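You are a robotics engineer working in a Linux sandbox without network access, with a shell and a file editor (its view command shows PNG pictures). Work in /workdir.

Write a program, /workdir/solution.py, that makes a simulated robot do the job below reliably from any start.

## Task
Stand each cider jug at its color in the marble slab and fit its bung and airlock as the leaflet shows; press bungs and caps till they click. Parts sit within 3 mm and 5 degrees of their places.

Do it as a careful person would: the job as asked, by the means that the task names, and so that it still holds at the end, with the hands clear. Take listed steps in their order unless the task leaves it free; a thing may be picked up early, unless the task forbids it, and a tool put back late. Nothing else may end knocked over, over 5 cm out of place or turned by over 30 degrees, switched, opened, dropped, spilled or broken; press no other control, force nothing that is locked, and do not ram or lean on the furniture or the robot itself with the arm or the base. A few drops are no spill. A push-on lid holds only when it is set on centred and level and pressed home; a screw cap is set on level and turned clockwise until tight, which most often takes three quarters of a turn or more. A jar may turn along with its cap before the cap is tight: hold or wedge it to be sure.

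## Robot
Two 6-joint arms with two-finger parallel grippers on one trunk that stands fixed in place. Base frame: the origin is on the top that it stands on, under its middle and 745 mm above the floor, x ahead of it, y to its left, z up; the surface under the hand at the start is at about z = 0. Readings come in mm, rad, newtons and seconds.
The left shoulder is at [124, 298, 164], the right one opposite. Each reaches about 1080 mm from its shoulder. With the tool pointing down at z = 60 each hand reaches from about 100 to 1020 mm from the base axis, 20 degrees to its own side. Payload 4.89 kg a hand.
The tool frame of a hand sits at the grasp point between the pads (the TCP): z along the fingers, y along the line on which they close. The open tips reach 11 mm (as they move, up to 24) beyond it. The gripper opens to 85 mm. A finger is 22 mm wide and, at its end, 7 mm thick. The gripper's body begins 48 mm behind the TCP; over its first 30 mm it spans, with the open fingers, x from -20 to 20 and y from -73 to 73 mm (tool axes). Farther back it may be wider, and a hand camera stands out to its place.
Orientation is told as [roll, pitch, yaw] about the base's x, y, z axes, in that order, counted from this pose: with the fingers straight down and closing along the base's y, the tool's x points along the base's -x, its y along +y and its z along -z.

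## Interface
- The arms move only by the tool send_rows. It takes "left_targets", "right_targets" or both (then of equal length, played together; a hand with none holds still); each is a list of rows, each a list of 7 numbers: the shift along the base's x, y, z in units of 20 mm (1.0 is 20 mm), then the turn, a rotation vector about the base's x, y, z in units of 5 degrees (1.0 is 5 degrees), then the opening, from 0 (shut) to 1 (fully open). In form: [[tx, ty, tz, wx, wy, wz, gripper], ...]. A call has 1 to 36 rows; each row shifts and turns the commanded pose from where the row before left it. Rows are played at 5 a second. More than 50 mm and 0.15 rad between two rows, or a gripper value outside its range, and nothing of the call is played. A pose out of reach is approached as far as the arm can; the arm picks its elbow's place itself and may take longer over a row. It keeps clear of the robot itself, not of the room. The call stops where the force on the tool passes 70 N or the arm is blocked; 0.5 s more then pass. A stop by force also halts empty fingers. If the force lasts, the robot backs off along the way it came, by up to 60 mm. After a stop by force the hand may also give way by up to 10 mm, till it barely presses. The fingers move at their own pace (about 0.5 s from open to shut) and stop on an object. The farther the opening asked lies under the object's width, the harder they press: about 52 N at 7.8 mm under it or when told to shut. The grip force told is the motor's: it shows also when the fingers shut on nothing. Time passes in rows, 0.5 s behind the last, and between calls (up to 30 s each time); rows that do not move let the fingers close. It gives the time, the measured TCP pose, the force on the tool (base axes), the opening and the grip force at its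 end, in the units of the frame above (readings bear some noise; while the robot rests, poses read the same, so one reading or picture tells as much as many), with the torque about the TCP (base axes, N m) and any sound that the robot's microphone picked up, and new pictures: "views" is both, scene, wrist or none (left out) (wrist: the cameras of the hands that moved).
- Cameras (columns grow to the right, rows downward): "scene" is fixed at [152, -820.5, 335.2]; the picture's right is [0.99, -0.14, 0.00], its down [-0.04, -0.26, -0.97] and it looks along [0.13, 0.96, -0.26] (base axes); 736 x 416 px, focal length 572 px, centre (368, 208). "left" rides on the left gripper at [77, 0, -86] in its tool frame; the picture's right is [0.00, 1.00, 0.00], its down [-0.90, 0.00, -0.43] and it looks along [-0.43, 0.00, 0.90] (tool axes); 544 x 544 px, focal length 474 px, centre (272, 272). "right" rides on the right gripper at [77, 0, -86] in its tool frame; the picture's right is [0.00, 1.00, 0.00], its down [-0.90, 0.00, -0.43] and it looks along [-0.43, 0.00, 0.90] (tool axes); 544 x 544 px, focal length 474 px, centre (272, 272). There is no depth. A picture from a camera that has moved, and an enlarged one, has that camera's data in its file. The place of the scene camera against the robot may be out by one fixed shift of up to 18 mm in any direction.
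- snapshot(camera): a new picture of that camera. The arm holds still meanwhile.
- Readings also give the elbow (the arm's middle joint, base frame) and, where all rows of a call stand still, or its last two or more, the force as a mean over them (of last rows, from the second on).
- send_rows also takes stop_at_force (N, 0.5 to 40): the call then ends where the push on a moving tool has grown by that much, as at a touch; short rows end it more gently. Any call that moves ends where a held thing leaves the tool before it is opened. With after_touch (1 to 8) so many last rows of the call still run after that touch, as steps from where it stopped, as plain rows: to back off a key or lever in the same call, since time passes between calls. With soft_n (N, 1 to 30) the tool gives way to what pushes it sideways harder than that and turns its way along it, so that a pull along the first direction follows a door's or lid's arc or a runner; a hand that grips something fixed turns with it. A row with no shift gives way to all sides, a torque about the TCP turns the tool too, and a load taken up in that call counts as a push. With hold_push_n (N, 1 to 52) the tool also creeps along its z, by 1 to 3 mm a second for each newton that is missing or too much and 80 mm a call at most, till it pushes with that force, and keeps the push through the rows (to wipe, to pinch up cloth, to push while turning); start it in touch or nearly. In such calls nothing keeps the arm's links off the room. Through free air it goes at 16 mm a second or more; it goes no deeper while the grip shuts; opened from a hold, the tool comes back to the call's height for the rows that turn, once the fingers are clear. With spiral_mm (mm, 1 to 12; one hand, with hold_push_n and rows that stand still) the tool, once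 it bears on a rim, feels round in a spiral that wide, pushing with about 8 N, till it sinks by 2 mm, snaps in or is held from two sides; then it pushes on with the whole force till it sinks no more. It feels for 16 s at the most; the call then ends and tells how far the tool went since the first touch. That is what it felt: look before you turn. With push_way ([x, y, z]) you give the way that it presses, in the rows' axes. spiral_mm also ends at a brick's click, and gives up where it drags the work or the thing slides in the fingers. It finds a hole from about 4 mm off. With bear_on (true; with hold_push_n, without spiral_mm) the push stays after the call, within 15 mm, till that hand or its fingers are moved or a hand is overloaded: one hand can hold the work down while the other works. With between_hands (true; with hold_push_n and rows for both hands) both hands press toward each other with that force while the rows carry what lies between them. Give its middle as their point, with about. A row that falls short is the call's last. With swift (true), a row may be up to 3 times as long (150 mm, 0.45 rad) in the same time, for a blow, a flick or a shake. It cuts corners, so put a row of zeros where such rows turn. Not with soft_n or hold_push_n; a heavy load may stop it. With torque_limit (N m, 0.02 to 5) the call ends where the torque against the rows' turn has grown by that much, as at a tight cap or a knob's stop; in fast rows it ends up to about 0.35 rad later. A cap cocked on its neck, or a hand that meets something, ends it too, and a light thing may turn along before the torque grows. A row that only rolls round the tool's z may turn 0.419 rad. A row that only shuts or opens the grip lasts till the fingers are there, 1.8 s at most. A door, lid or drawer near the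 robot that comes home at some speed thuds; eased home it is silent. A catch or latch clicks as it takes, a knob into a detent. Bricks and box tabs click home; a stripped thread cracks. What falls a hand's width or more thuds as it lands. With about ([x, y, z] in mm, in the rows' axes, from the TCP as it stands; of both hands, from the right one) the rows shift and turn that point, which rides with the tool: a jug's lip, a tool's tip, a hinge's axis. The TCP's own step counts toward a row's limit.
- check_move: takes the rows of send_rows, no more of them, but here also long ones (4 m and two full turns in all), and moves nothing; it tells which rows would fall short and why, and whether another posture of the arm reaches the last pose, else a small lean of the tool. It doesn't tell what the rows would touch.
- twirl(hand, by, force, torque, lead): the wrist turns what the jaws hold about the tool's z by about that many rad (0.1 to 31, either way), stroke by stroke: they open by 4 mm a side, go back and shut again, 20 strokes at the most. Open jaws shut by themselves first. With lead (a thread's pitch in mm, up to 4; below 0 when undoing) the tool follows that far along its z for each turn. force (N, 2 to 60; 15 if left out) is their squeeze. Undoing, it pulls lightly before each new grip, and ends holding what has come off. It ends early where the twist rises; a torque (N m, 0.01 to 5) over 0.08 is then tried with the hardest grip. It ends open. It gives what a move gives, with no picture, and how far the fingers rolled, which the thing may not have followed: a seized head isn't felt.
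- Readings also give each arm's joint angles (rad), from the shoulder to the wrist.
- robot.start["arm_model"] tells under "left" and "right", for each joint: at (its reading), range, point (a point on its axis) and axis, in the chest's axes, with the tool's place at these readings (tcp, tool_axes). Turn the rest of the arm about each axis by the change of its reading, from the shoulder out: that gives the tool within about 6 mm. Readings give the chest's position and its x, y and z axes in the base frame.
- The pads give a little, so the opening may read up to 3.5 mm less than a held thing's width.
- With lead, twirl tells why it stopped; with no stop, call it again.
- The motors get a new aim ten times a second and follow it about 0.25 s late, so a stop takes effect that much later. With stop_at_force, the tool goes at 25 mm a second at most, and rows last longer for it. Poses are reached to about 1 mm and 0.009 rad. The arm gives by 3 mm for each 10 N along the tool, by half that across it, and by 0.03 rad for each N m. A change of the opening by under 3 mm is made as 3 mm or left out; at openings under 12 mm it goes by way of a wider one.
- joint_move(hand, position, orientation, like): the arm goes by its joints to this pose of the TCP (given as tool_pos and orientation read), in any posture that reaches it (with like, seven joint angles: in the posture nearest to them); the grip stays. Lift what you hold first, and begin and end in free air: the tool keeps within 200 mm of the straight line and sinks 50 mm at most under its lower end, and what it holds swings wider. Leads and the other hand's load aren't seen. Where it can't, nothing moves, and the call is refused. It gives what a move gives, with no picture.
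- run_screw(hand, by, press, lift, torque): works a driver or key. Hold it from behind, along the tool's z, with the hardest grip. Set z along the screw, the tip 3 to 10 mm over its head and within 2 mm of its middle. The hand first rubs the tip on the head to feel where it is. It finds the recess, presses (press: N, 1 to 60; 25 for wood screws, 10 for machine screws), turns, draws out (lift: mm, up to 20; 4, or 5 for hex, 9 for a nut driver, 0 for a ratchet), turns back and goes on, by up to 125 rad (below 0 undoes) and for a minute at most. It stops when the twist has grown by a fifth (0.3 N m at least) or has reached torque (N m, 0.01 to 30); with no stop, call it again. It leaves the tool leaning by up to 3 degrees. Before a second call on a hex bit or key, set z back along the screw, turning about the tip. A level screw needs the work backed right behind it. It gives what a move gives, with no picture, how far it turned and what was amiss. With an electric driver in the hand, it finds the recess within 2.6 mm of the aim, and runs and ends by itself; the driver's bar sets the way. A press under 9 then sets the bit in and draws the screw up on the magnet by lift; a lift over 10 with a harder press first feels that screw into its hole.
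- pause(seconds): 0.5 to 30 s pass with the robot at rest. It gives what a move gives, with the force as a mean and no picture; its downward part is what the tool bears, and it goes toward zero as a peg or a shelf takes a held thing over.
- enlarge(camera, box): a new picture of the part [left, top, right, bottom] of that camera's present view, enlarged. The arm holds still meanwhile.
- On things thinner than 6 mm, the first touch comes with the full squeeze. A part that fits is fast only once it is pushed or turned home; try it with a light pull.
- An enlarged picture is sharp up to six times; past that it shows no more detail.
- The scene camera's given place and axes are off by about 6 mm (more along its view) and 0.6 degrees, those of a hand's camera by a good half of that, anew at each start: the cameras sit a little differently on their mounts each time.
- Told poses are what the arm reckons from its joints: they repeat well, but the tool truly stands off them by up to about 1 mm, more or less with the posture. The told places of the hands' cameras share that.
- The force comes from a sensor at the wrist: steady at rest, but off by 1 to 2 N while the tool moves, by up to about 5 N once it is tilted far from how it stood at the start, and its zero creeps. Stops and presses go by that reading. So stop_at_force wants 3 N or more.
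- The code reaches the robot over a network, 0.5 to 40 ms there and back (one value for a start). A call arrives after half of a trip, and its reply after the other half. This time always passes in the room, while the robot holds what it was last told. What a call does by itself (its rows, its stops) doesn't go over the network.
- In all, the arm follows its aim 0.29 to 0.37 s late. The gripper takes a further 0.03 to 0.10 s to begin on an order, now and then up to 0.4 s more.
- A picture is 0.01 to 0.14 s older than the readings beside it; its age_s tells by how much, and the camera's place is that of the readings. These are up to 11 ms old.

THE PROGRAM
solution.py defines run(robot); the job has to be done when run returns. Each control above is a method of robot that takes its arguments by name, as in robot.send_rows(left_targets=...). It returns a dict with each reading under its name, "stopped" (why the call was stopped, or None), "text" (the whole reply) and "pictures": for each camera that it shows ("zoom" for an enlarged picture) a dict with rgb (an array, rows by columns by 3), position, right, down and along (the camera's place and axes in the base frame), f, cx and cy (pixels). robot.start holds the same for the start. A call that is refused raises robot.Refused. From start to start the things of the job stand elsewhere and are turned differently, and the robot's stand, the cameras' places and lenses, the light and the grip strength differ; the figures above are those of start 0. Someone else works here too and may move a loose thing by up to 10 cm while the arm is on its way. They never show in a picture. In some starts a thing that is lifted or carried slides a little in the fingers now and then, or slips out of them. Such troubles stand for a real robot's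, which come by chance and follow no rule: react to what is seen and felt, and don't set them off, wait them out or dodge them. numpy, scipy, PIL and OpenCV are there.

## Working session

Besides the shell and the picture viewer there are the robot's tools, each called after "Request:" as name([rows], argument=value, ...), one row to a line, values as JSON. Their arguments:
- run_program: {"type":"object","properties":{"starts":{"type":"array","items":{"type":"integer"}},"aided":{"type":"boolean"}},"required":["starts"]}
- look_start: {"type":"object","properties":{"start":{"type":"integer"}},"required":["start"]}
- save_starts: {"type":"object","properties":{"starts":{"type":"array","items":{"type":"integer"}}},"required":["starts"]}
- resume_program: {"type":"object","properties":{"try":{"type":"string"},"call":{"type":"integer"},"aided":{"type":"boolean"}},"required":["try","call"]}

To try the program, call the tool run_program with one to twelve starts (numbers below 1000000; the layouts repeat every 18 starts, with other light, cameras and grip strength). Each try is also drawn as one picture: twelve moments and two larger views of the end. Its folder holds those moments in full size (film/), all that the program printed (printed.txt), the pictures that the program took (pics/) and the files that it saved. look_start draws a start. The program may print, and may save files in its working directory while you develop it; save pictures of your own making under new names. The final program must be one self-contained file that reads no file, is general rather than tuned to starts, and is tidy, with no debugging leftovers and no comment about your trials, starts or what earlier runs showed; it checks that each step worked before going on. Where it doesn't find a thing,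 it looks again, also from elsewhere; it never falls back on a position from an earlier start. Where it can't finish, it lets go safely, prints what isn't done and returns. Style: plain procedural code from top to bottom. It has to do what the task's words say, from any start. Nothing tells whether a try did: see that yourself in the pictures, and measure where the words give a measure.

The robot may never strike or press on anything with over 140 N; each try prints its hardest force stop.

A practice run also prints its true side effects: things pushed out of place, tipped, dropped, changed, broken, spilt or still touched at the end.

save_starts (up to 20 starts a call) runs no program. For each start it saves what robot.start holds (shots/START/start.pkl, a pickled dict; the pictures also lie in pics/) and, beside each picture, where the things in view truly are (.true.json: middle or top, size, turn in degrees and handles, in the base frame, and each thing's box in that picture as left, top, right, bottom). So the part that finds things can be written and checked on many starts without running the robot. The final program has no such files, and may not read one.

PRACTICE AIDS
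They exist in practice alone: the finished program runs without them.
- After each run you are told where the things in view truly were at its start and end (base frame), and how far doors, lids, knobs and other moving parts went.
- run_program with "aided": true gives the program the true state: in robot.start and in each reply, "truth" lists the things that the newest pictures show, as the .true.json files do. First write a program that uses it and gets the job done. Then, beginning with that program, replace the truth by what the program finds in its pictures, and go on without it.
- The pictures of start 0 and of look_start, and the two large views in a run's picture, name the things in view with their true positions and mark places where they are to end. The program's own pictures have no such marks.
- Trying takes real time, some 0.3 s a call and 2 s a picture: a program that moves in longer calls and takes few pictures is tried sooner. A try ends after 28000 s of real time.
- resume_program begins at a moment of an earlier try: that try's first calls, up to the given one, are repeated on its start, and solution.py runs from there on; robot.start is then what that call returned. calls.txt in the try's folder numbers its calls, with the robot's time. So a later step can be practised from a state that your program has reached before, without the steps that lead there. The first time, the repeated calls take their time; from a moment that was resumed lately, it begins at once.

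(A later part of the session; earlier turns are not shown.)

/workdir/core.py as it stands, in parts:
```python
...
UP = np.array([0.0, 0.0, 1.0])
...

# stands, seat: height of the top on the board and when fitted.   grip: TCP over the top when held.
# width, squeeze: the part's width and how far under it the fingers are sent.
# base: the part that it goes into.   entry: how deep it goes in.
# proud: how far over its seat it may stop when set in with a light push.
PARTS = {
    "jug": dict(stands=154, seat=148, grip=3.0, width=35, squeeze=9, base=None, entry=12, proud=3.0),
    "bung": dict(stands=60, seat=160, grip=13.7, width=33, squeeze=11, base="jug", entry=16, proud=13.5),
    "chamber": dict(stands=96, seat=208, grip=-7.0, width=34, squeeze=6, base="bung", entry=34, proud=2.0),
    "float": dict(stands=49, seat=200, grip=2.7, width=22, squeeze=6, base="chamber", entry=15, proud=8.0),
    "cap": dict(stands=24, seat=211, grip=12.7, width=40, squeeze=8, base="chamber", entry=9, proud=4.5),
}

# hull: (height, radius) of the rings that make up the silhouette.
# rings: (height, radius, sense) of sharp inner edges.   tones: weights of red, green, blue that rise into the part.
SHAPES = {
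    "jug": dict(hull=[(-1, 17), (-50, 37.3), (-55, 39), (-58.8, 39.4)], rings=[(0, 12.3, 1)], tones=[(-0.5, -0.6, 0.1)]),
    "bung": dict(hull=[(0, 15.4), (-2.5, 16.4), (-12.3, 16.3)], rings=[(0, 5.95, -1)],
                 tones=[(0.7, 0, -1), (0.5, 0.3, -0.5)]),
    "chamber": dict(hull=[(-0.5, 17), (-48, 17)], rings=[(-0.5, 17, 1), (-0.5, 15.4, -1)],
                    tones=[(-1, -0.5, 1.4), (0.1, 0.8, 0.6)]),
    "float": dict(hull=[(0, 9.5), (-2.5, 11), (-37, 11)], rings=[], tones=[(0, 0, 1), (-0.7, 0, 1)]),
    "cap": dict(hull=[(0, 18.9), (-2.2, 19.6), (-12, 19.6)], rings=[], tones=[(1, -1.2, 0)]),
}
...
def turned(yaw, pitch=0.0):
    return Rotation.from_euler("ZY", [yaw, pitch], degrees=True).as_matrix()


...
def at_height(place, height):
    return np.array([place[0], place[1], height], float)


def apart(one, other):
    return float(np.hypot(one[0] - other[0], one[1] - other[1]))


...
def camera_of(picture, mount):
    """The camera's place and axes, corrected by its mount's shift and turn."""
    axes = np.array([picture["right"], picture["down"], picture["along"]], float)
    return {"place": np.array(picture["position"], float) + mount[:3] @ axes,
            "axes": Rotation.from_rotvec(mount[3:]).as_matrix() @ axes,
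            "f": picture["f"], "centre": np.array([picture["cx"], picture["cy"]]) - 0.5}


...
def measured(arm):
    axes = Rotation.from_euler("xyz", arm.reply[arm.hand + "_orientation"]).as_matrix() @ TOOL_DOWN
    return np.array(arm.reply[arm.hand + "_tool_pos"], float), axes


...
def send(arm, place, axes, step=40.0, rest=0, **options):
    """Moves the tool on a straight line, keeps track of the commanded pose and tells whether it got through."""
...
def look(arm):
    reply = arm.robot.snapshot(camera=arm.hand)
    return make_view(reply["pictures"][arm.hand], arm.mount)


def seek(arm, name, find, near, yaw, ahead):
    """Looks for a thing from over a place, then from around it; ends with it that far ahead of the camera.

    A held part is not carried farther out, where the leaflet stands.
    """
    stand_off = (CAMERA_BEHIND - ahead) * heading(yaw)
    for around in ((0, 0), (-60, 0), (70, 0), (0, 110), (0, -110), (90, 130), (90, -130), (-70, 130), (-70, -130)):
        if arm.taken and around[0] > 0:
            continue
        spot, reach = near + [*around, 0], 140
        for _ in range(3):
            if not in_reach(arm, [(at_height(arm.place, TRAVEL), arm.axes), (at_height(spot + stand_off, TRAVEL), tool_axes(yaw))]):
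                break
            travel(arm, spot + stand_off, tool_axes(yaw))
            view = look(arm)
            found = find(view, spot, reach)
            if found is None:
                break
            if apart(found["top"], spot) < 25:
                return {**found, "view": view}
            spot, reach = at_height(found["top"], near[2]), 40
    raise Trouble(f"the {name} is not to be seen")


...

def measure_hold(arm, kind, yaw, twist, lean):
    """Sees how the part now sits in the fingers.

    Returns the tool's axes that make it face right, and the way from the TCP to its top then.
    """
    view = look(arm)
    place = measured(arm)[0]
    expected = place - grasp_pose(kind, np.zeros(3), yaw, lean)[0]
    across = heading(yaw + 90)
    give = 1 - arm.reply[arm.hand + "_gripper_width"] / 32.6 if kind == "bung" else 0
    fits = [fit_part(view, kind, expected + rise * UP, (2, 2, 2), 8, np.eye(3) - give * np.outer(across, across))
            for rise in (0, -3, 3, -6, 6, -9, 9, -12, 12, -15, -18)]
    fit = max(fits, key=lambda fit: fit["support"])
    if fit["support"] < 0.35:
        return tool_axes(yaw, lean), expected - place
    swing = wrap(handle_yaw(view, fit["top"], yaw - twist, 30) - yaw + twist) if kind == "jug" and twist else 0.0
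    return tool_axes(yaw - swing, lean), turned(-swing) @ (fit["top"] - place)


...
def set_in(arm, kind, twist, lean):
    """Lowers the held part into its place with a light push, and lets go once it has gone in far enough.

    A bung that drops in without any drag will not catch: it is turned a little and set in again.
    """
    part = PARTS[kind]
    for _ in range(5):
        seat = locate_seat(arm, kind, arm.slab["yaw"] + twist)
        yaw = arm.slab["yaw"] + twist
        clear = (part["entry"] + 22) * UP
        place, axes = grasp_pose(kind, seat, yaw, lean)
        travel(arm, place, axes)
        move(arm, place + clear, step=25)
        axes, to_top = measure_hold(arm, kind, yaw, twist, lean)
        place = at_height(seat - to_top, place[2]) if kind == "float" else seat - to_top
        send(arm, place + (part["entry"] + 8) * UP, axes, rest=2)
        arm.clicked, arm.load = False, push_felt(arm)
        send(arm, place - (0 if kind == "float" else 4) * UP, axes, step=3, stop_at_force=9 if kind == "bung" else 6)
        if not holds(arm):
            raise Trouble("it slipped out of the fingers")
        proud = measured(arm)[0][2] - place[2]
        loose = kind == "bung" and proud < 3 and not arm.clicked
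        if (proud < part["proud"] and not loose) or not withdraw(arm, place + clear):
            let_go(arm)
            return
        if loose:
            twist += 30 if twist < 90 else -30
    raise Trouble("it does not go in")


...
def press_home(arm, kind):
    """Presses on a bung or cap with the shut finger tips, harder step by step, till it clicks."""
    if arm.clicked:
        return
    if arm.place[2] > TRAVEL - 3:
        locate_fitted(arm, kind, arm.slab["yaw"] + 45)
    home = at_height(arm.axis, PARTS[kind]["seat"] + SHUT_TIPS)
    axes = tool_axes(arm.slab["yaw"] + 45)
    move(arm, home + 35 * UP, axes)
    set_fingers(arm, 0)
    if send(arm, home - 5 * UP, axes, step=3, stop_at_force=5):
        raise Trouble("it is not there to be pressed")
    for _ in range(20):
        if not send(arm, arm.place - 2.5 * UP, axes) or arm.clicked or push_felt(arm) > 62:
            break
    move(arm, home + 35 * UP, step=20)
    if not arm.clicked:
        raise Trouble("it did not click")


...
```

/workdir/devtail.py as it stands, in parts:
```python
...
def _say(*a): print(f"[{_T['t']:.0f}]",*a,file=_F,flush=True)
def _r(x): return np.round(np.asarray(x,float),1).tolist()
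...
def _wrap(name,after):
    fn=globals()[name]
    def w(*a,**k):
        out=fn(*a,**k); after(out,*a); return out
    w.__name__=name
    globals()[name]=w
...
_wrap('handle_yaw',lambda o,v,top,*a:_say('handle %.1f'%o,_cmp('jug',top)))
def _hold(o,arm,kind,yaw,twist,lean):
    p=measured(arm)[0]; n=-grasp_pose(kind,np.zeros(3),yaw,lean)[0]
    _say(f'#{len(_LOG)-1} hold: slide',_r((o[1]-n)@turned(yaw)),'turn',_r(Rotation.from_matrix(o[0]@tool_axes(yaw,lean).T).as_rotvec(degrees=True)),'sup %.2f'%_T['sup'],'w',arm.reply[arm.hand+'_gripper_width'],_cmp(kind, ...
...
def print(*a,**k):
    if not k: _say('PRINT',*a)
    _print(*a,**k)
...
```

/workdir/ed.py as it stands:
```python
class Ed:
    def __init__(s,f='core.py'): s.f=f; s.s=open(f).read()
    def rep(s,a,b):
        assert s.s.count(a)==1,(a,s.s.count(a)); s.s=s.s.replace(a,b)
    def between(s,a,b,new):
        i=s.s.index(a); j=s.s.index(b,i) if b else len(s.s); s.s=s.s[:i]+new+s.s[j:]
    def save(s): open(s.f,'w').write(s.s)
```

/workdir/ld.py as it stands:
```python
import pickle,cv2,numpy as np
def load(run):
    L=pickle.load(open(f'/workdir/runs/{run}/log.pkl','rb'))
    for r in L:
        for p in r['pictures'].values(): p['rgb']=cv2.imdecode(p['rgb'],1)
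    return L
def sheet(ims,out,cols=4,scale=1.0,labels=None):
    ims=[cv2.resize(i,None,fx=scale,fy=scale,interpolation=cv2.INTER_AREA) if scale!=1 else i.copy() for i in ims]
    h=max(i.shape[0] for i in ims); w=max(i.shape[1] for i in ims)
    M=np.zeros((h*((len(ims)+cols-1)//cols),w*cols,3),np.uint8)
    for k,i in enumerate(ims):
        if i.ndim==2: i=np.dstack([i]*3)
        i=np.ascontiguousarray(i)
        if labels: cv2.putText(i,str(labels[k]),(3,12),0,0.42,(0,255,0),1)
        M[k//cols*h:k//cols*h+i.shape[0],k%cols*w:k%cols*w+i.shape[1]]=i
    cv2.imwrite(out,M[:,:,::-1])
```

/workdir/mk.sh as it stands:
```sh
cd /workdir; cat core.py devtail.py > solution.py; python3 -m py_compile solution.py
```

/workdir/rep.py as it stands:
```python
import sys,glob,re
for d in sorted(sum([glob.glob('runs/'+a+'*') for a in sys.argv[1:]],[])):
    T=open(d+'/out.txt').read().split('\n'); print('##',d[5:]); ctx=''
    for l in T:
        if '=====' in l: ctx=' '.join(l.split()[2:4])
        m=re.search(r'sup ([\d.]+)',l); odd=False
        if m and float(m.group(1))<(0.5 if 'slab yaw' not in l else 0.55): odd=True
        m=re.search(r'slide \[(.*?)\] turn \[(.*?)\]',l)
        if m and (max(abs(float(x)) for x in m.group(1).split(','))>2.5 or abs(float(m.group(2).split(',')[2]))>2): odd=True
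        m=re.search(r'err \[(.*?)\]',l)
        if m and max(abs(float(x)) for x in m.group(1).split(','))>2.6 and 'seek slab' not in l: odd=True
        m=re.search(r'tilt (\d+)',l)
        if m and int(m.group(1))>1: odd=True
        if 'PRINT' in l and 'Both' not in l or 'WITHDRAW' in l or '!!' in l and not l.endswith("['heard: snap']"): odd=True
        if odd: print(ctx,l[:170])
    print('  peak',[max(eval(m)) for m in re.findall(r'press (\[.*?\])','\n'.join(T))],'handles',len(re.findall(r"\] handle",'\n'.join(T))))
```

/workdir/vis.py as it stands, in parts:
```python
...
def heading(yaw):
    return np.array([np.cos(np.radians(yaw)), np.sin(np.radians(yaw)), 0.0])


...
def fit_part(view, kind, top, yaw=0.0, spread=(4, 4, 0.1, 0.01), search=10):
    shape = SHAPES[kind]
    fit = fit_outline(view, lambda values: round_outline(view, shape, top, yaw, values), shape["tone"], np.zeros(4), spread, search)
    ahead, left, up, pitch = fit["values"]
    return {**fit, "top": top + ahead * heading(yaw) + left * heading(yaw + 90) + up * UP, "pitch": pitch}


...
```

View /tmp/s.png

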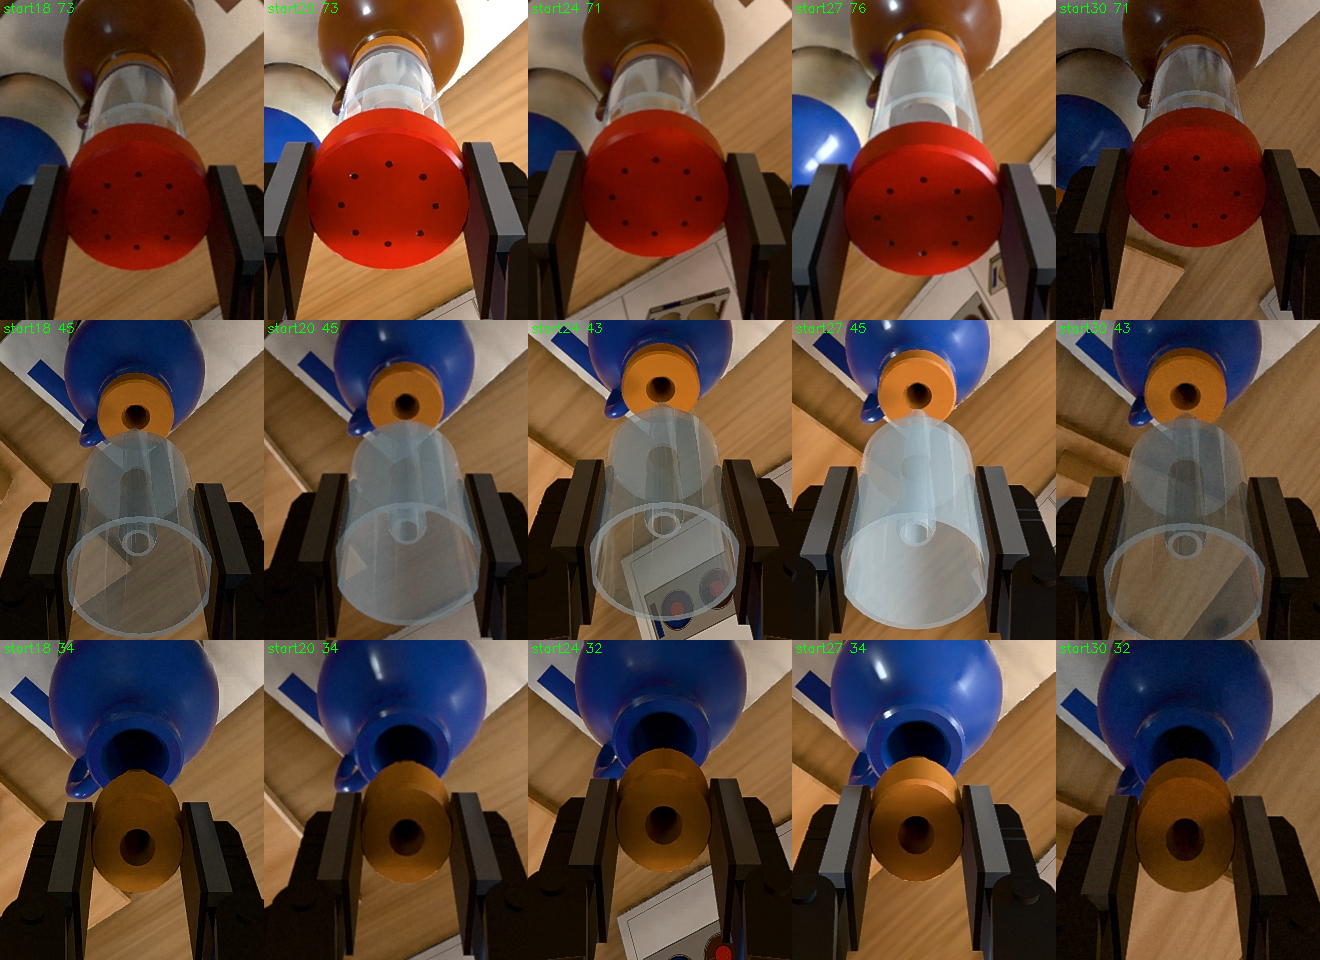

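```bash
cd /workdir && cat > hf6.py <<'E'
from hf import *
S=pickle.load(open('/tmp/hf.pkl','rb'))
both=[(0,0,1),(0,0,-1),(1,0,0),(-1,0,0)]
C.SHAPES['hfloat']=dict(hull=C.SHAPES['float']['hull'],rings=[(0,9.5,1)],tones=both)
for k in ('float','cap','chamber','bung'):
    R=[]
    for s in S[k]:
        v={**C.camera_of(s['pic'],s['mount']),'rgb':cv2.GaussianBlur(s['pic']['rgb'].astype(np.float32),(0,0),0.8)}
        a=C.heading(s['yaw']+90); give=1-s['w']/32.6 if k=='bung' else 0
        f=max([C.fit_part(v,'hfloat' if k=='float' else k,s['exp']+r*C.UP,(2,2,2),8,np.eye(3)-give*np.outer(a,a)) for r in (0,-3,3,-6,6,-9,9)],key=lambda f:f['support'])
        b=C.fit_part(v,C.PARTS[k]['base'],s['far'],search=6); T=C.turned(s['yaw'])
        tb=s['base']-(C.heading(s['yaw']-45) if k=='bung' else 0)
        d=C.at_height(s['true']-tb,0)
        R.append([*((C.at_height(f['top']-s['far'],0)-d)@T)[:2],*((C.at_height(f['top']-b['top'],0)-d)@T)[:2],*((b['top']-s['far'])@T)[:2],f['top'][2]-s['true'][2],b['support']])
    R=np.array(R); print(k,len(R),'far x,y | near x,y | near-far x,y | dz | sup');print('  mean',R.mean(0).round(2));print('  sd  ',R.std(0).round(2))
E
python3 hf6.py
```

```text
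float 35 far x,y | near x,y | near-far x,y | dz | sup
  mean [-0.15 -0.03 -0.25  0.03  0.1  -0.06 -0.43  0.63]
  sd   [0.46 0.58 0.47 0.47 0.23 0.24 0.46 0.04]
cap 35 far x,y | near x,y | near-far x,y | dz | sup
  mean [-0.14 -0.11 -0.25 -0.02  0.11 -0.09 -0.45  0.35]
  sd   [0.41 0.59 0.41 0.51 0.25 0.34 0.33 0.05]
chamber 36 far x,y | near x,y | near-far x,y | dz | sup
  mean [-0.03 -0.    0.19  0.04 -0.22 -0.04 -0.25  0.71]
  sd   [0.59 0.52 0.52 0.36 0.21 0.33 0.33 0.09]
bung 36 far x,y | near x,y | near-far x,y | dz | sup
  mean [-0.73  0.11 -0.26  0.12 -0.47 -0.01 -0.02  0.52]
  sd   [0.51 0.6  0.45 0.43 0.26 0.43 0.49 0.06]
```

```bash
cd /workdir && python3 - <<'E'
from ed import Ed
e=Ed()
e.between('# stands, seat:','# hull:','''# stands, seat: height of the top on the board and when fitted.   grip: TCP over the top when held.
# width, squeeze: the part's width and how far under it the fingers are sent.
# base: the part that it goes into.   entry: how deep it goes in.
# proud: how far over its seat it may stop when set in with a light push.
# pace: mm a row while feeling for the seat; the cap goes slowly, as a jolt shifts the float under it.
PARTS = {
    "jug": dict(stands=154, seat=148, grip=3.0, width=35, squeeze=9, base=None, entry=12, proud=3.0, pace=3),
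    "bung": dict(stands=60, seat=160, grip=13.7, width=33, squeeze=11, base="jug", entry=16, proud=13.5, pace=3),
    "chamber": dict(stands=96, seat=208, grip=-7.0, width=34, squeeze=6, base="bung", entry=34, proud=2.0, pace=3),
    "float": dict(stands=49, seat=200, grip=2.7, width=22, squeeze=6, base="chamber", entry=15, proud=8.0, pace=3),
    "cap": dict(stands=24, seat=211, grip=12.7, width=40, squeeze=8, base="chamber", entry=9, proud=4.5, pace=1.2),
}

''')
e.rep('''    "cap": dict(hull=''','''    "shaded float": dict(hull=[(0, 9.5), (-2.5, 11), (-37, 11)], rings=[(0, 9.5, 1)],
                         tones=[(0, 0, 1), (0, 0, -1), (1, 0, 0), (-1, 0, 0)]),
    "cap": dict(hull=''')
e.rep('def measure_hold(arm, kind, yaw, twist, lean):','def measure_hold(arm, view, kind, yaw, twist, lean):')
e.rep('''    view = look(arm)
    place = measured(arm)[0]
    expected''','''    place = measured(arm)[0]
    expected''')
e.rep('''    fits = [fit_part(view, kind, expected + rise * UP, (2, 2, 2), 8, np.eye(3) - give * np.outer(across, across))
''','''    shape = "shaded float" if kind == "float" else kind
    fits = [fit_part(view, shape, expected + rise * UP, (2, 2, 2), 8, np.eye(3) - give * np.outer(across, across))
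''')
e.rep('clear = (part["entry"] + 22) * UP','clear = (part["entry"] + 32) * UP')
e.rep('''        axes, to_top = measure_hold(arm, kind, yaw, twist, lean)
''','''        view = look(arm)
        axes, to_top = measure_hold(arm, view, kind, yaw, twist, lean)
        if part["base"]:
            base = fit_part(view, part["base"], arm.axis, search=6)
            if base["support"] > 0.35 and apart(base["top"], seat) < 2:
                seat = at_height(base["top"], seat[2])
''')
e.rep('''        send(arm, place + (part["entry"] + 8) * UP, axes, rest=2)''','''        send(arm, place + (part["entry"] + 8) * UP, axes, step=12, rest=2)''')
e.rep('''axes, step=3, stop_at_force=9 if kind == "bung" else 6)''','''axes, part["pace"], stop_at_force=9 if kind == "bung" else 6)''')
e.rep('''if send(arm, home - 5 * UP, axes, step=3, stop_at_force=5):''','''if send(arm, home - 5 * UP, axes, PARTS[kind]["pace"], stop_at_force=5):''')
e.save()
d=Ed('devtail.py')
d.rep('def _hold(o,arm,kind,yaw,twist,lean):','def _hold(o,arm,view,kind,yaw,twist,lean):')
d.save()
E
cat >> devtail.py <<'E'
def _fp(o,view,kind,top,*a):
    if _sys._getframe(2).f_code.co_name=='set_in': _say('  base',_r(o['top']-top),'s %.2f'%o['support'])
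_wrap('fit_part',_fp)
E
./mk.sh; awk 'length>130' core.py
```

```text
            if not in_reach(arm, [(at_height(arm.place, TRAVEL), arm.axes), (at_height(spot + stand_off, TRAVEL), tool_axes(yaw))]):
```

Request:
run_program(starts=[21,22,26,29,31,32,33,35,42,47], aided=true)

```text
start 21: the program ran to its end; ended at 474 s after 389 calls; force stops 0; side effects: none; picture: runs/032_start21/film.png
truly, at the start (base frame, mm): marble jug slab middle [315.0, 88.0, 9.0], turned -79.0 degrees; brown stoneware jug middle [366.0, -191.0, 83.0], turned -51.0 degrees; airlock chamber middle [265.0, -174.0, 55.0], turned -86.0 degrees; airlock float middle [373.0, -295.0, 31.0], turned -86.0 degrees; blue stoneware jug middle [367.0, 418.0, 83.0], turned -52.0 degrees; airlock chamber middle [265.0, 437.0, 55.0], turned -87.0 degrees; airlock float middle [371.0, 314.0, 31.0], turned -87.0 degrees; rubber bung middle [269.0, -237.0, 46.0], turned -86.0 degrees; airlock cap middle [278.0, -310.0, 18.0], turned -86.0 degrees; rubber bung middle [268.0, 374.0, 46.0], turned -87.0 degrees; airlock cap middle [277.0, 302.0, 18.0], turned -87.0 degrees; airlock leaflet middle [586.0, 59.0, 133.0], turned -101.0 degrees; blue jug board middle [323.0, 372.0, 24.0], turned -87.0 degrees; brown jug board middle [324.0, -238.0, 24.0], turned -86.0 degrees
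truly, at the end (base frame, mm): marble jug slab middle [315.0, 88.0, 9.0], turned -79.0 degrees; brown stoneware jug middle [304.0, 142.0, 77.0], turned -79.0 degrees; airlock chamber middle [304.0, 143.0, 167.0], turned -79.0 degrees; airlock float middle [305.0, 142.0, 182.0], turned -77.0 degrees; blue stoneware jug middle [327.0, 34.0, 77.0], turned -79.0 degrees; airlock chamber middle [327.0, 35.0, 167.0], turned -79.0 degrees; airlock float middle [327.0, 34.0, 182.0], turned -89.0 degrees; rubber bung middle [304.0, 143.0, 146.0], turned -79.0 degrees; airlock cap middle [304.0, 143.0, 205.0], turned -79.0 degrees; rubber bung middle [327.0, 35.0, 146.0], turned -79.0 degrees; airlock cap middle [327.0, 35.0, 205.0], turned -79.0 degrees; small green t-shirt middle [318.0, -526.0, 32.0], its own corners (two of the hem, then the upper outer ends) [[241.0, -531.0, 2.0], [311.0, -523.0, 1.0], [370.0, -620.0, 1.0], [264.0, -456.0, 1.0]], the middle of its top edge [409.0, -551.0, 2.0], 20% lying open; blue jug board middle [323.0, 372.0, 24.0], turned -87.0 degrees; brown jug board middle [324.0, -238.0, 24.0], turned -86.0 degrees
left arm, place part float - the fingers shut on nothing
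Both jugs stand in the slab with bungs and airlocks fitted.

start 22: the program ran to its end; ended at 478 s after 403 calls; force stops 0; side effects: none; picture: runs/032_start22/film.png
truly, at the start (base frame, mm): marble jug slab middle [274.0, 108.0, 9.0], turned -106.0 degrees; brown stoneware jug middle [370.0, -146.0, 83.0], turned -55.0 degrees; airlock chamber middle [270.0, -122.0, 55.0], turned -90.0 degrees; airlock float middle [370.0, -250.0, 31.0], turned -90.0 degrees; blue stoneware jug middle [380.0, 466.0, 83.0], turned -56.0 degrees; airlock float middle [377.0, 362.0, 31.0], turned -91.0 degrees; rubber bung middle [270.0, -185.0, 46.0], turned -90.0 degrees; airlock cap middle [275.0, -258.0, 18.0], turned -90.0 degrees; airlock cap middle [282.0, 356.0, 18.0], turned -91.0 degrees; airlock leaflet middle [594.0, 145.0, 133.0], turned -96.0 degrees; brown jug board middle [325.0, -190.0, 24.0], turned -90.0 degrees
truly, at the end (base frame, mm): marble jug slab middle [274.0, 108.0, 9.0], turned -106.0 degrees; brown stoneware jug middle [289.0, 161.0, 77.0], turned -105.0 degrees; airlock chamber middle [289.0, 162.0, 167.0], turned -105.0 degrees; airlock float middle [289.0, 162.0, 182.0], turned -106.0 degrees; blue stoneware jug middle [260.0, 54.0, 77.0], turned -105.0 degrees; airlock chamber middle [261.0, 55.0, 167.0], turned -105.0 degrees; airlock float middle [261.0, 55.0, 182.0], turned -106.0 degrees; rubber bung middle [289.0, 162.0, 146.0], turned -106.0 degrees; airlock cap middle [289.0, 162.0, 205.0], turned -106.0 degrees; rubber bung middle [260.0, 55.0, 146.0], turned -105.0 degrees; airlock cap middle [261.0, 55.0, 205.0], turned -107.0 degrees; small green t-shirt middle [317.0, -476.0, 32.0], its own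 corners (two of the hem, then the upper outer ends) [[241.0, -481.0, 2.0], [311.0, -473.0, 1.0], [370.0, -570.0, 1.0], [264.0, -406.0, 1.0]], the middle of its top edge [409.0, -502.0, 2.0], 20% lying open; blue jug board middle [334.0, 423.0, 24.0], turned -91.0 degrees
left arm, place part cap - the fingers met something on the way down
Both jugs stand in the slab with bungs and airlocks fitted.

start 26: the program ran to its end; ended at 500 s after 417 calls; force stops 0; side effects: none; picture: runs/032_start26/film.png
truly, at the start (base frame, mm): marble jug slab middle [297.0, 77.0, 9.0], turned -87.0 degrees; brown stoneware jug middle [370.0, -196.0, 83.0], turned -55.0 degrees; blue stoneware jug middle [364.0, 413.0, 83.0], turned -57.0 degrees; airlock chamber middle [264.0, 440.0, 55.0], turned -92.0 degrees; airlock float middle [359.0, 309.0, 31.0], turned -92.0 degrees; airlock cap middle [275.0, -308.0, 18.0], turned -90.0 degrees; rubber bung middle [262.0, 377.0, 46.0], turned -92.0 degrees; airlock cap middle [264.0, 304.0, 18.0], turned -92.0 degrees; airlock leaflet middle [581.0, 76.0, 133.0], turned -100.0 degrees; brown jug board middle [325.0, -240.0, 24.0], turned -90.0 degrees; blue jug board middle [317.0, 370.0, 24.0], turned -92.0 degrees; uncapped bottle middle [800.0, -450.0, 230.0], turned 0.0 degrees
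truly, at the end (base frame, mm): marble jug slab middle [297.0, 77.0, 9.0], turned -87.0 degrees; brown stoneware jug middle [295.0, 131.0, 77.0], turned -86.0 degrees; airlock chamber middle [295.0, 132.0, 167.0], turned -87.0 degrees; airlock float middle [296.0, 132.0, 182.0], turned -85.0 degrees; blue stoneware jug middle [300.0, 22.0, 77.0], turned -87.0 degrees; airlock chamber middle [300.0, 23.0, 167.0], turned -87.0 degrees; airlock float middle [300.0, 23.0, 182.0], turned -86.0 degrees; rubber bung middle [295.0, 132.0, 146.0], turned -87.0 degrees; airlock cap middle [295.0, 132.0, 205.0], turned -87.0 degrees; rubber bung middle [300.0, 23.0, 146.0], turned -87.0 degrees; airlock cap middle [300.0, 23.0, 205.0], turned -90.0 degrees; small green t-shirt middle [317.0, -526.0, 32.0], its own corners (two of the hem, then the upper outer ends) [[241.0, -531.0, 2.0], [311.0, -523.0, 1.0], [370.0, -620.0, 1.0], [264.0, -456.0, 1.0]], the middle of its top edge [409.0, -552.0, 2.0], 20% lying open; blue jug board middle [317.0, 370.0, 24.0], turned -92.0 degrees; brown jug board middle [325.0, -240.0, 24.0], turned -90.0 degrees
left arm, place part cap - the fingers shut on nothing
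Both jugs stand in the slab with bungs and airlocks fitted.

start 29: the program ran to its end; ended at 455 s after 384 calls; force stops 0; side effects: none; picture: runs/032_start29/film.png
truly, at the start (base frame, mm): marble jug slab middle [273.0, 88.0, 9.0], turned -88.0 degrees; brown stoneware jug middle [366.0, -141.0, 83.0], turned -52.0 degrees; airlock chamber middle [264.0, -122.0, 55.0], turned -87.0 degrees; airlock float middle [370.0, -245.0, 31.0], turned -87.0 degrees; blue stoneware jug middle [380.0, 453.0, 83.0], turned -59.0 degrees; airlock float middle [373.0, 349.0, 31.0], turned -94.0 degrees; rubber bung middle [267.0, -185.0, 46.0], turned -87.0 degrees; airlock cap middle [275.0, -258.0, 18.0], turned -87.0 degrees; airlock cap middle [278.0, 347.0, 18.0], turned -94.0 degrees; airlock leaflet middle [601.0, 162.0, 133.0], turned -95.0 degrees; brown jug board middle [322.0, -188.0, 24.0], turned -87.0 degrees
truly, at the end (base frame, mm): marble jug slab middle [273.0, 88.0, 9.0], turned -88.0 degrees; brown stoneware jug middle [271.0, 144.0, 77.0], turned -88.0 degrees; airlock chamber middle [271.0, 145.0, 167.0], turned -89.0 degrees; airlock float middle [272.0, 144.0, 182.0], turned -89.0 degrees; blue stoneware jug middle [274.0, 33.0, 77.0], turned -88.0 degrees; airlock chamber middle [275.0, 34.0, 167.0], turned -89.0 degrees; airlock float middle [275.0, 34.0, 182.0], turned -89.0 degrees; rubber bung middle [271.0, 144.0, 146.0], turned -89.0 degrees; airlock cap middle [272.0, 145.0, 205.0], turned -89.0 degrees; rubber bung middle [274.0, 34.0, 146.0], turned -89.0 degrees; airlock cap middle [275.0, 33.0, 205.0], turned -89.0 degrees; small green t-shirt middle [317.0, -476.0, 32.0], its own corners (two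 of the hem, then the upper outer ends) [[241.0, -481.0, 2.0], [311.0, -473.0, 1.0], [370.0, -570.0, 1.0], [264.0, -406.0, 1.0]], the middle of its top edge [409.0, -502.0, 2.0], 20% lying open; blue jug board middle [332.0, 411.0, 24.0], turned -94.0 degrees
Both jugs stand in the slab with bungs and airlocks fitted.

start 31: the program ran to its end; ended at 460 s after 391 calls; force stops 0; side effects: none; picture: runs/032_start31/film.png
truly, at the start (base frame, mm): marble jug slab middle [305.0, 110.0, 9.0], turned -83.0 degrees; brown stoneware jug middle [351.0, -135.0, 83.0], turned -48.0 degrees; airlock chamber middle [248.0, -125.0, 55.0], turned -83.0 degrees; airlock float middle [364.0, -239.0, 31.0], turned -83.0 degrees; blue stoneware jug middle [364.0, 468.0, 83.0], turned -55.0 degrees; airlock float middle [363.0, 364.0, 31.0], turned -90.0 degrees; rubber bung middle [256.0, -187.0, 46.0], turned -83.0 degrees; airlock cap middle [271.0, -259.0, 18.0], turned -83.0 degrees; airlock cap middle [268.0, 357.0, 18.0], turned -90.0 degrees; airlock leaflet middle [616.0, 140.0, 133.0], turned -92.0 degrees; brown jug board middle [312.0, -185.0, 24.0], turned -83.0 degrees
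truly, at the end (base frame, mm): marble jug slab middle [305.0, 110.0, 9.0], turned -83.0 degrees; brown stoneware jug middle [298.0, 165.0, 77.0], turned -83.0 degrees; airlock chamber middle [299.0, 166.0, 167.0], turned -83.0 degrees; airlock float middle [299.0, 166.0, 182.0], turned -83.0 degrees; blue stoneware jug middle [313.0, 55.0, 77.0], turned -82.0 degrees; airlock chamber middle [314.0, 56.0, 167.0], turned -83.0 degrees; airlock float middle [314.0, 56.0, 182.0], turned -83.0 degrees; rubber bung middle [298.0, 166.0, 146.0], turned -83.0 degrees; airlock cap middle [299.0, 166.0, 205.0], turned -85.0 degrees; rubber bung middle [313.0, 56.0, 146.0], turned -83.0 degrees; airlock cap middle [314.0, 56.0, 205.0], turned -84.0 degrees; small green t-shirt middle [317.0, -476.0, 32.0], its own corners (two of the hem, then the upper outer ends) [[241.0, -481.0, 2.0], [311.0, -473.0, 1.0], [370.0, -570.0, 1.0], [264.0, -406.0, 1.0]], the middle of its top edge [409.0, -502.0, 2.0], 20% lying open; blue jug board middle [318.0, 424.0, 24.0], turned -90.0 degrees
Both jugs stand in the slab with bungs and airlocks fitted.

start 32: the program ran to its end; ended at 447 s after 378 calls; force stops 0; side effects: none; picture: runs/032_start32/film.png
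truly, at the start (base frame, mm): marble jug slab middle [301.0, 43.0, 9.0], turned -115.0 degrees; brown stoneware jug middle [370.0, -196.0, 83.0], turned -55.0 degrees; airlock chamber middle [270.0, -172.0, 55.0], turned -90.0 degrees; airlock float middle [370.0, -300.0, 31.0], turned -90.0 degrees; blue stoneware jug middle [373.0, 383.0, 83.0], turned -54.0 degrees; airlock chamber middle [272.0, 405.0, 55.0], turned -89.0 degrees; airlock float middle [375.0, 279.0, 31.0], turned -89.0 degrees; rubber bung middle [270.0, -235.0, 46.0], turned -90.0 degrees; airlock cap middle [275.0, -308.0, 18.0], turned -90.0 degrees; rubber bung middle [273.0, 342.0, 46.0], turned -89.0 degrees; airlock cap middle [280.0, 269.0, 18.0], turned -89.0 degrees; airlock leaflet middle [597.0, -5.0, 133.0], turned -91.0 degrees; brown jug board middle [325.0, -240.0, 24.0], turned -90.0 degrees; blue jug board middle [329.0, 338.0, 24.0], turned -89.0 degrees
truly, at the end (base frame, mm): marble jug slab middle [301.0, 43.0, 9.0], turned -115.0 degrees; brown stoneware jug middle [324.0, 93.0, 77.0], turned -115.0 degrees; airlock chamber middle [325.0, 93.0, 167.0], turned -114.0 degrees; airlock float middle [326.0, 93.0, 182.0], turned -115.0 degrees; blue stoneware jug middle [278.0, -7.0, 77.0], turned -115.0 degrees; airlock chamber middle [278.0, -7.0, 167.0], turned -114.0 degrees; airlock float middle [278.0, -7.0, 182.0], turned -115.0 degrees; rubber bung middle [325.0, 93.0, 146.0], turned -115.0 degrees; airlock cap middle [326.0, 93.0, 205.0], turned -115.0 degrees; rubber bung middle [278.0, -6.0, 146.0], turned -115.0 degrees; airlock cap middle [279.0, -7.0, 205.0], turned -115.0 degrees; small green t-shirt middle [318.0, -526.0, 32.0], its own corners (two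 of the hem, then the upper outer ends) [[241.0, -531.0, 2.0], [311.0, -523.0, 1.0], [370.0, -620.0, 1.0], [264.0, -456.0, 1.0]], the middle of its top edge [409.0, -551.0, 2.0], 20% lying open; blue jug board middle [329.0, 338.0, 24.0], turned -89.0 degrees; brown jug board middle [325.0, -240.0, 24.0], turned -90.0 degrees
Both jugs stand in the slab with bungs and airlocks fitted.

start 33: the program ran to its end; ended at 455 s after 379 calls; force stops 0; side effects: none; picture: runs/032_start33/film.png
truly, at the start (base frame, mm): marble jug slab middle [268.0, 108.0, 9.0], turned -65.0 degrees; brown stoneware jug middle [370.0, -146.0, 83.0], turned -55.0 degrees; airlock chamber middle [270.0, -122.0, 55.0], turned -90.0 degrees; blue stoneware jug middle [374.0, 438.0, 83.0], turned -61.0 degrees; airlock chamber middle [277.0, 471.0, 55.0], turned -96.0 degrees; airlock float middle [364.0, 334.0, 31.0], turned -96.0 degrees; rubber bung middle [270.0, -185.0, 46.0], turned -90.0 degrees; rubber bung middle [270.0, 408.0, 46.0], turned -96.0 degrees; airlock cap middle [268.0, 335.0, 18.0], turned -96.0 degrees; airlock leaflet middle [576.0, 8.0, 133.0], turned -98.0 degrees; brown jug board middle [325.0, -190.0, 24.0], turned -90.0 degrees
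truly, at the end (base frame, mm): marble jug slab middle [268.0, 108.0, 9.0], turned -65.0 degrees; brown stoneware jug middle [245.0, 158.0, 77.0], turned -64.0 degrees; airlock chamber middle [245.0, 159.0, 167.0], turned -65.0 degrees; airlock float middle [246.0, 159.0, 182.0], turned -65.0 degrees; blue stoneware jug middle [292.0, 58.0, 77.0], turned -65.0 degrees; airlock chamber middle [292.0, 59.0, 167.0], turned -65.0 degrees; airlock float middle [292.0, 59.0, 182.0], turned -65.0 degrees; rubber bung middle [245.0, 159.0, 146.0], turned -65.0 degrees; airlock cap middle [245.0, 159.0, 205.0], turned -65.0 degrees; rubber bung middle [292.0, 59.0, 146.0], turned -65.0 degrees; airlock cap middle [292.0, 59.0, 205.0], turned -65.0 degrees; small green t-shirt middle [317.0, -476.0, 32.0], its own corners (two of the hem, then the upper outer ends) [[241.0, -481.0, 2.0], [311.0, -473.0, 1.0], [370.0, -570.0, 1.0], [264.0, -406.0, 1.0]], the middle of its top edge [409.0, -502.0, 2.0], 20% lying open; blue jug board middle [325.0, 398.0, 24.0], turned -96.0 degrees
Both jugs stand in the slab with bungs and airlocks fitted.

start 35: the program ran to its end; ended at 466 s after 463 calls; force stops 0; side effects: none; picture: runs/032_start35/film.png
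truly, at the start (base frame, mm): marble jug slab middle [271.0, 129.0, 9.0], turned -71.0 degrees; brown stoneware jug middle [367.0, -138.0, 83.0], turned -53.0 degrees; airlock chamber middle [266.0, -118.0, 55.0], turned -88.0 degrees; airlock float middle [371.0, -242.0, 31.0], turned -88.0 degrees; blue stoneware jug middle [371.0, 454.0, 83.0], turned -55.0 degrees; airlock chamber middle [270.0, 478.0, 55.0], turned -90.0 degrees; airlock float middle [370.0, 350.0, 31.0], turned -90.0 degrees; rubber bung middle [269.0, -181.0, 46.0], turned -88.0 degrees; airlock cap middle [276.0, -254.0, 18.0], turned -88.0 degrees; rubber bung middle [270.0, 415.0, 46.0], turned -90.0 degrees; airlock cap middle [275.0, 342.0, 18.0], turned -90.0 degrees; blue jug board middle [325.0, 410.0, 24.0], turned -90.0 degrees; airlock leaflet middle [605.0, 95.0, 133.0], turned -87.0 degrees; brown jug board middle [324.0, -184.0, 24.0], turned -88.0 degrees
truly, at the end (base frame, mm): marble jug slab middle [271.0, 129.0, 9.0], turned -71.0 degrees; brown stoneware jug middle [256.0, 181.0, 77.0], turned -72.0 degrees; airlock chamber middle [256.0, 182.0, 167.0], turned -71.0 degrees; airlock float middle [256.0, 182.0, 182.0], turned -72.0 degrees; blue stoneware jug middle [290.0, 78.0, 77.0], turned -71.0 degrees; airlock chamber middle [290.0, 78.0, 167.0], turned -72.0 degrees; airlock float middle [291.0, 78.0, 182.0], turned -72.0 degrees; rubber bung middle [255.0, 182.0, 146.0], turned -77.0 degrees; airlock cap middle [276.0, -254.0, 18.0], turned -88.0 degrees; rubber bung middle [290.0, 78.0, 146.0], turned -72.0 degrees; airlock cap middle [290.0, 78.0, 205.0], turned -72.0 degrees; small green t-shirt middle [317.0, -476.0, 32.0], its own corners (two of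 the hem, then the upper outer ends) [[241.0, -481.0, 2.0], [311.0, -473.0, 1.0], [370.0, -570.0, 1.0], [264.0, -406.0, 1.0]], the middle of its top edge [409.0, -502.0, 2.0], 20% lying open; blue jug board middle [325.0, 410.0, 24.0], turned -90.0 degrees
right arm, place part float - the float in the slab is not to be seen
right arm, place part float - the float is not to be seen
right arm, place part float - the float is not to be seen
right arm, place part float - the float is not to be seen
Not done: brown float, brown cap

start 42: the program ran to its end; ended at 475 s after 381 calls; force stops 0; side effects: none; picture: runs/032_start42/film.png
truly, at the start (base frame, mm): marble jug slab middle [312.0, 80.0, 9.0], turned -88.0 degrees; brown stoneware jug middle [355.0, -183.0, 83.0], turned -50.0 degrees; airlock chamber middle [253.0, -168.0, 55.0], turned -85.0 degrees; airlock float middle [364.0, -287.0, 31.0], turned -85.0 degrees; blue stoneware jug middle [378.0, 408.0, 83.0], turned -60.0 degrees; airlock chamber middle [280.0, 440.0, 55.0], turned -95.0 degrees; airlock float middle [369.0, 304.0, 31.0], turned -95.0 degrees; rubber bung middle [258.0, -231.0, 46.0], turned -85.0 degrees; airlock cap middle [270.0, -303.0, 18.0], turned -85.0 degrees; rubber bung middle [275.0, 377.0, 46.0], turned -95.0 degrees; airlock cap middle [274.0, 304.0, 18.0], turned -95.0 degrees; airlock leaflet middle [581.0, 33.0, 133.0], turned -97.0 degrees; blue jug board middle [329.0, 367.0, 24.0], turned -95.0 degrees; brown jug board middle [314.0, -231.0, 24.0], turned -85.0 degrees
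truly, at the end (base frame, mm): marble jug slab middle [312.0, 80.0, 9.0], turned -88.0 degrees; brown stoneware jug middle [312.0, 134.0, 77.0], turned -88.0 degrees; airlock chamber middle [312.0, 135.0, 167.0], turned -89.0 degrees; airlock float middle [313.0, 135.0, 182.0], turned -89.0 degrees; blue stoneware jug middle [315.0, 25.0, 77.0], turned -88.0 degrees; airlock chamber middle [315.0, 26.0, 167.0], turned -88.0 degrees; airlock float middle [317.0, 25.0, 182.0], turned -88.0 degrees; rubber bung middle [312.0, 135.0, 146.0], turned -88.0 degrees; airlock cap middle [313.0, 135.0, 205.0], turned -89.0 degrees; rubber bung middle [315.0, 26.0, 146.0], turned -89.0 degrees; airlock cap middle [315.0, 26.0, 205.0], turned -89.0 degrees; small green t-shirt middle [318.0, -526.0, 32.0], its own corners (two of the hem, then the upper outer ends) [[241.0, -531.0, 2.0], [311.0, -523.0, 1.0], [370.0, -620.0, 1.0], [264.0, -456.0, 1.0]], the middle of its top edge [409.0, -551.0, 2.0], 20% lying open; blue jug board middle [329.0, 367.0, 24.0], turned -95.0 degrees; brown jug board middle [314.0, -230.0, 24.0], turned -85.0 degrees
Both jugs stand in the slab with bungs and airlocks fitted.

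start 47: the program ran to its end; ended at 445 s after 387 calls; force stops 0; side effects: none; picture: runs/032_start47/film.png
truly, at the start (base frame, mm): marble jug slab middle [273.0, 88.0, 9.0], turned -88.0 degrees; brown stoneware jug middle [366.0, -141.0, 83.0], turned -52.0 degrees; airlock chamber middle [264.0, -122.0, 55.0], turned -87.0 degrees; airlock float middle [370.0, -245.0, 31.0], turned -87.0 degrees; blue stoneware jug middle [380.0, 453.0, 83.0], turned -59.0 degrees; airlock float middle [373.0, 349.0, 31.0], turned -94.0 degrees; rubber bung middle [267.0, -185.0, 46.0], turned -87.0 degrees; airlock cap middle [275.0, -258.0, 18.0], turned -87.0 degrees; airlock cap middle [278.0, 347.0, 18.0], turned -94.0 degrees; airlock leaflet middle [601.0, 162.0, 133.0], turned -95.0 degrees; brown jug board middle [322.0, -188.0, 24.0], turned -87.0 degrees
truly, at the end (base frame, mm): marble jug slab middle [273.0, 88.0, 9.0], turned -88.0 degrees; brown stoneware jug middle [272.0, 143.0, 77.0], turned -89.0 degrees; airlock chamber middle [272.0, 143.0, 167.0], turned -87.0 degrees; airlock float middle [272.0, 143.0, 182.0], turned -89.0 degrees; blue stoneware jug middle [276.0, 33.0, 77.0], turned -88.0 degrees; airlock chamber middle [275.0, 33.0, 167.0], turned -88.0 degrees; airlock float middle [276.0, 33.0, 182.0], turned -88.0 degrees; rubber bung middle [272.0, 143.0, 146.0], turned -95.0 degrees; airlock cap middle [272.0, 143.0, 205.0], turned -89.0 degrees; rubber bung middle [276.0, 34.0, 146.0], turned -89.0 degrees; airlock cap middle [275.0, 33.0, 205.0], turned -88.0 degrees; small green t-shirt middle [317.0, -476.0, 32.0], its own corners (two of the hem, then the upper outer ends) [[241.0, -481.0, 2.0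], [311.0, -473.0, 1.0], [370.0, -570.0, 1.0], [264.0, -406.0, 1.0]], the middle of its top edge [409.0, -502.0, 2.0], 20% lying open; blue jug board middle [332.0, 411.0, 24.0], turned -94.0 degrees
Both jugs stand in the slab with bungs and airlocks fitted.
```

```bash
cd /workdir
python3 rep.py 032 2>/dev/null | cut -c1-170; grep -h "base" runs/032*/out.txt | awk '{print $(NF)}' | sort -n | awk '{a[NR]=$1} END{print a[1],a[5],a[20],a[40],a[NR]}'; python3 - <<'E'
from ld import *
L=load('032_start35')
idx=[i for i,r in enumerate(L) if r['tag']=='float check_fitted']; print(idx)
sheet([list(L[i]['pictures'].values())[0]['rgb'] for i in idx[:3]],'/tmp/s.png',3,0.8,[f"{i} {L[i]['tag']}" for i in idx])
E
```

```text
## 032_start21
left float [309] PRINT left arm, place part float - the fingers shut on nothing
left float [341] #57 close [5.2, -2.8, 0.0] sup 0.42 err [5.0, -3.7, 0.0] tyaw -89.0 tilt 0
left cap [397] #68 hold: slide [-1.1, -0.8, 3.2] turn [0.0, 0.0, 0.0] sup 0.88 w 38.7 err [-0.1, -0.8, -0.5] tyaw -79.0 tilt 1
  peak [22, 28, 26, 23] handles 10
## 032_start22
left cap [378] PRINT left arm, place part cap - the fingers met something on the way down
  peak [36, 34, 21, 13] handles 10
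## 032_start26
left jug [86] WITHDRAW True
left cap [395] PRINT left arm, place part cap - the fingers shut on nothing
  peak [20, 41, 22, 23] handles 11
## 032_start29
left float [327] #57 close [4.9, -4.3, 0.0] sup 0.42 err [5.2, -4.9, 0.0] tyaw -88.0 tilt 0
  peak [30, 36, 27, 13] handles 10
## 032_start31
right jug [117] #27 hold: slide [-0.5, 0.5, -2.0] turn [0.0, 0.0, 5.0] sup 0.74 w 34.1 err [0.5, -1.3, 0.7] tyaw -87.0 tilt 0
left cap [384] #68 hold: slide [-0.5, 0.5, 4.7] turn [0.0, 0.0, 0.0] sup 0.81 w 38.9 err [0.6, 0.7, -0.5] tyaw -84.0 tilt 1
right cap [432] #73 hold: slide [-0.6, 1.1, 9.2] turn [0.0, 0.0, 0.0] sup 0.87 w 38.9 err [0.4, 0.7, -1.3] tyaw -85.0 tilt 0
  peak [34, 39, 20, 24] handles 10
## 032_start32
  peak [26, 21, 14, 18] handles 10
## 032_start33
  peak [25, 19, 20, 24] handles 10
## 032_start35
left jug [77] #21 hold: slide [-0.7, -0.8, -2.9] turn [0.0, 0.0, -4.0] sup 0.68 w 34.1 err [0.8, 0.3, 0.4] tyaw -68.0 tilt 0
right jug [114] #27 hold: slide [-0.5, -0.0, -2.7] turn [0.0, 0.0, 3.0] sup 0.64 w 34.1 err [-0.1, -0.4, 0.6] tyaw -75.0 tilt 0
right chamber [277] #50 hold: slide [-0.2, 0.1, 3.7] turn [0.0, 0.0, 0.0] sup 0.69 w 32.9 err [0.1, 0.1, 0.3] tyaw -71.0 tilt 0
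right float [367] PRINT right arm, place part float - the float in the slab is not to be seen
right float [386] PRINT right arm, place part float - the float is not to be seen
right float [404] PRINT right arm, place part float - the float is not to be seen
right float [420] PRINT right arm, place part float - the float is not to be seen
left cap [466] PRINT Not done: brown float, brown cap
  peak [37, 22, 15] handles 10
## 032_start42
  peak [38, 36, 26, 24] handles 10
## 032_start47
right chamber [279] #50 hold: slide [0.8, 0.3, 3.3] turn [0.0, 0.0, 0.0] sup 0.79 w 32.9 err [-0.0, 0.3, -0.2] tyaw -88.0 tilt 0
  peak [38, 44, 14, 17] handles 10
0.39 0.42 0.52 0.65 0.95
[57, 63, 64, 65, 66, 67, 68, 69, 70, 71, 72, 73, 74]
```

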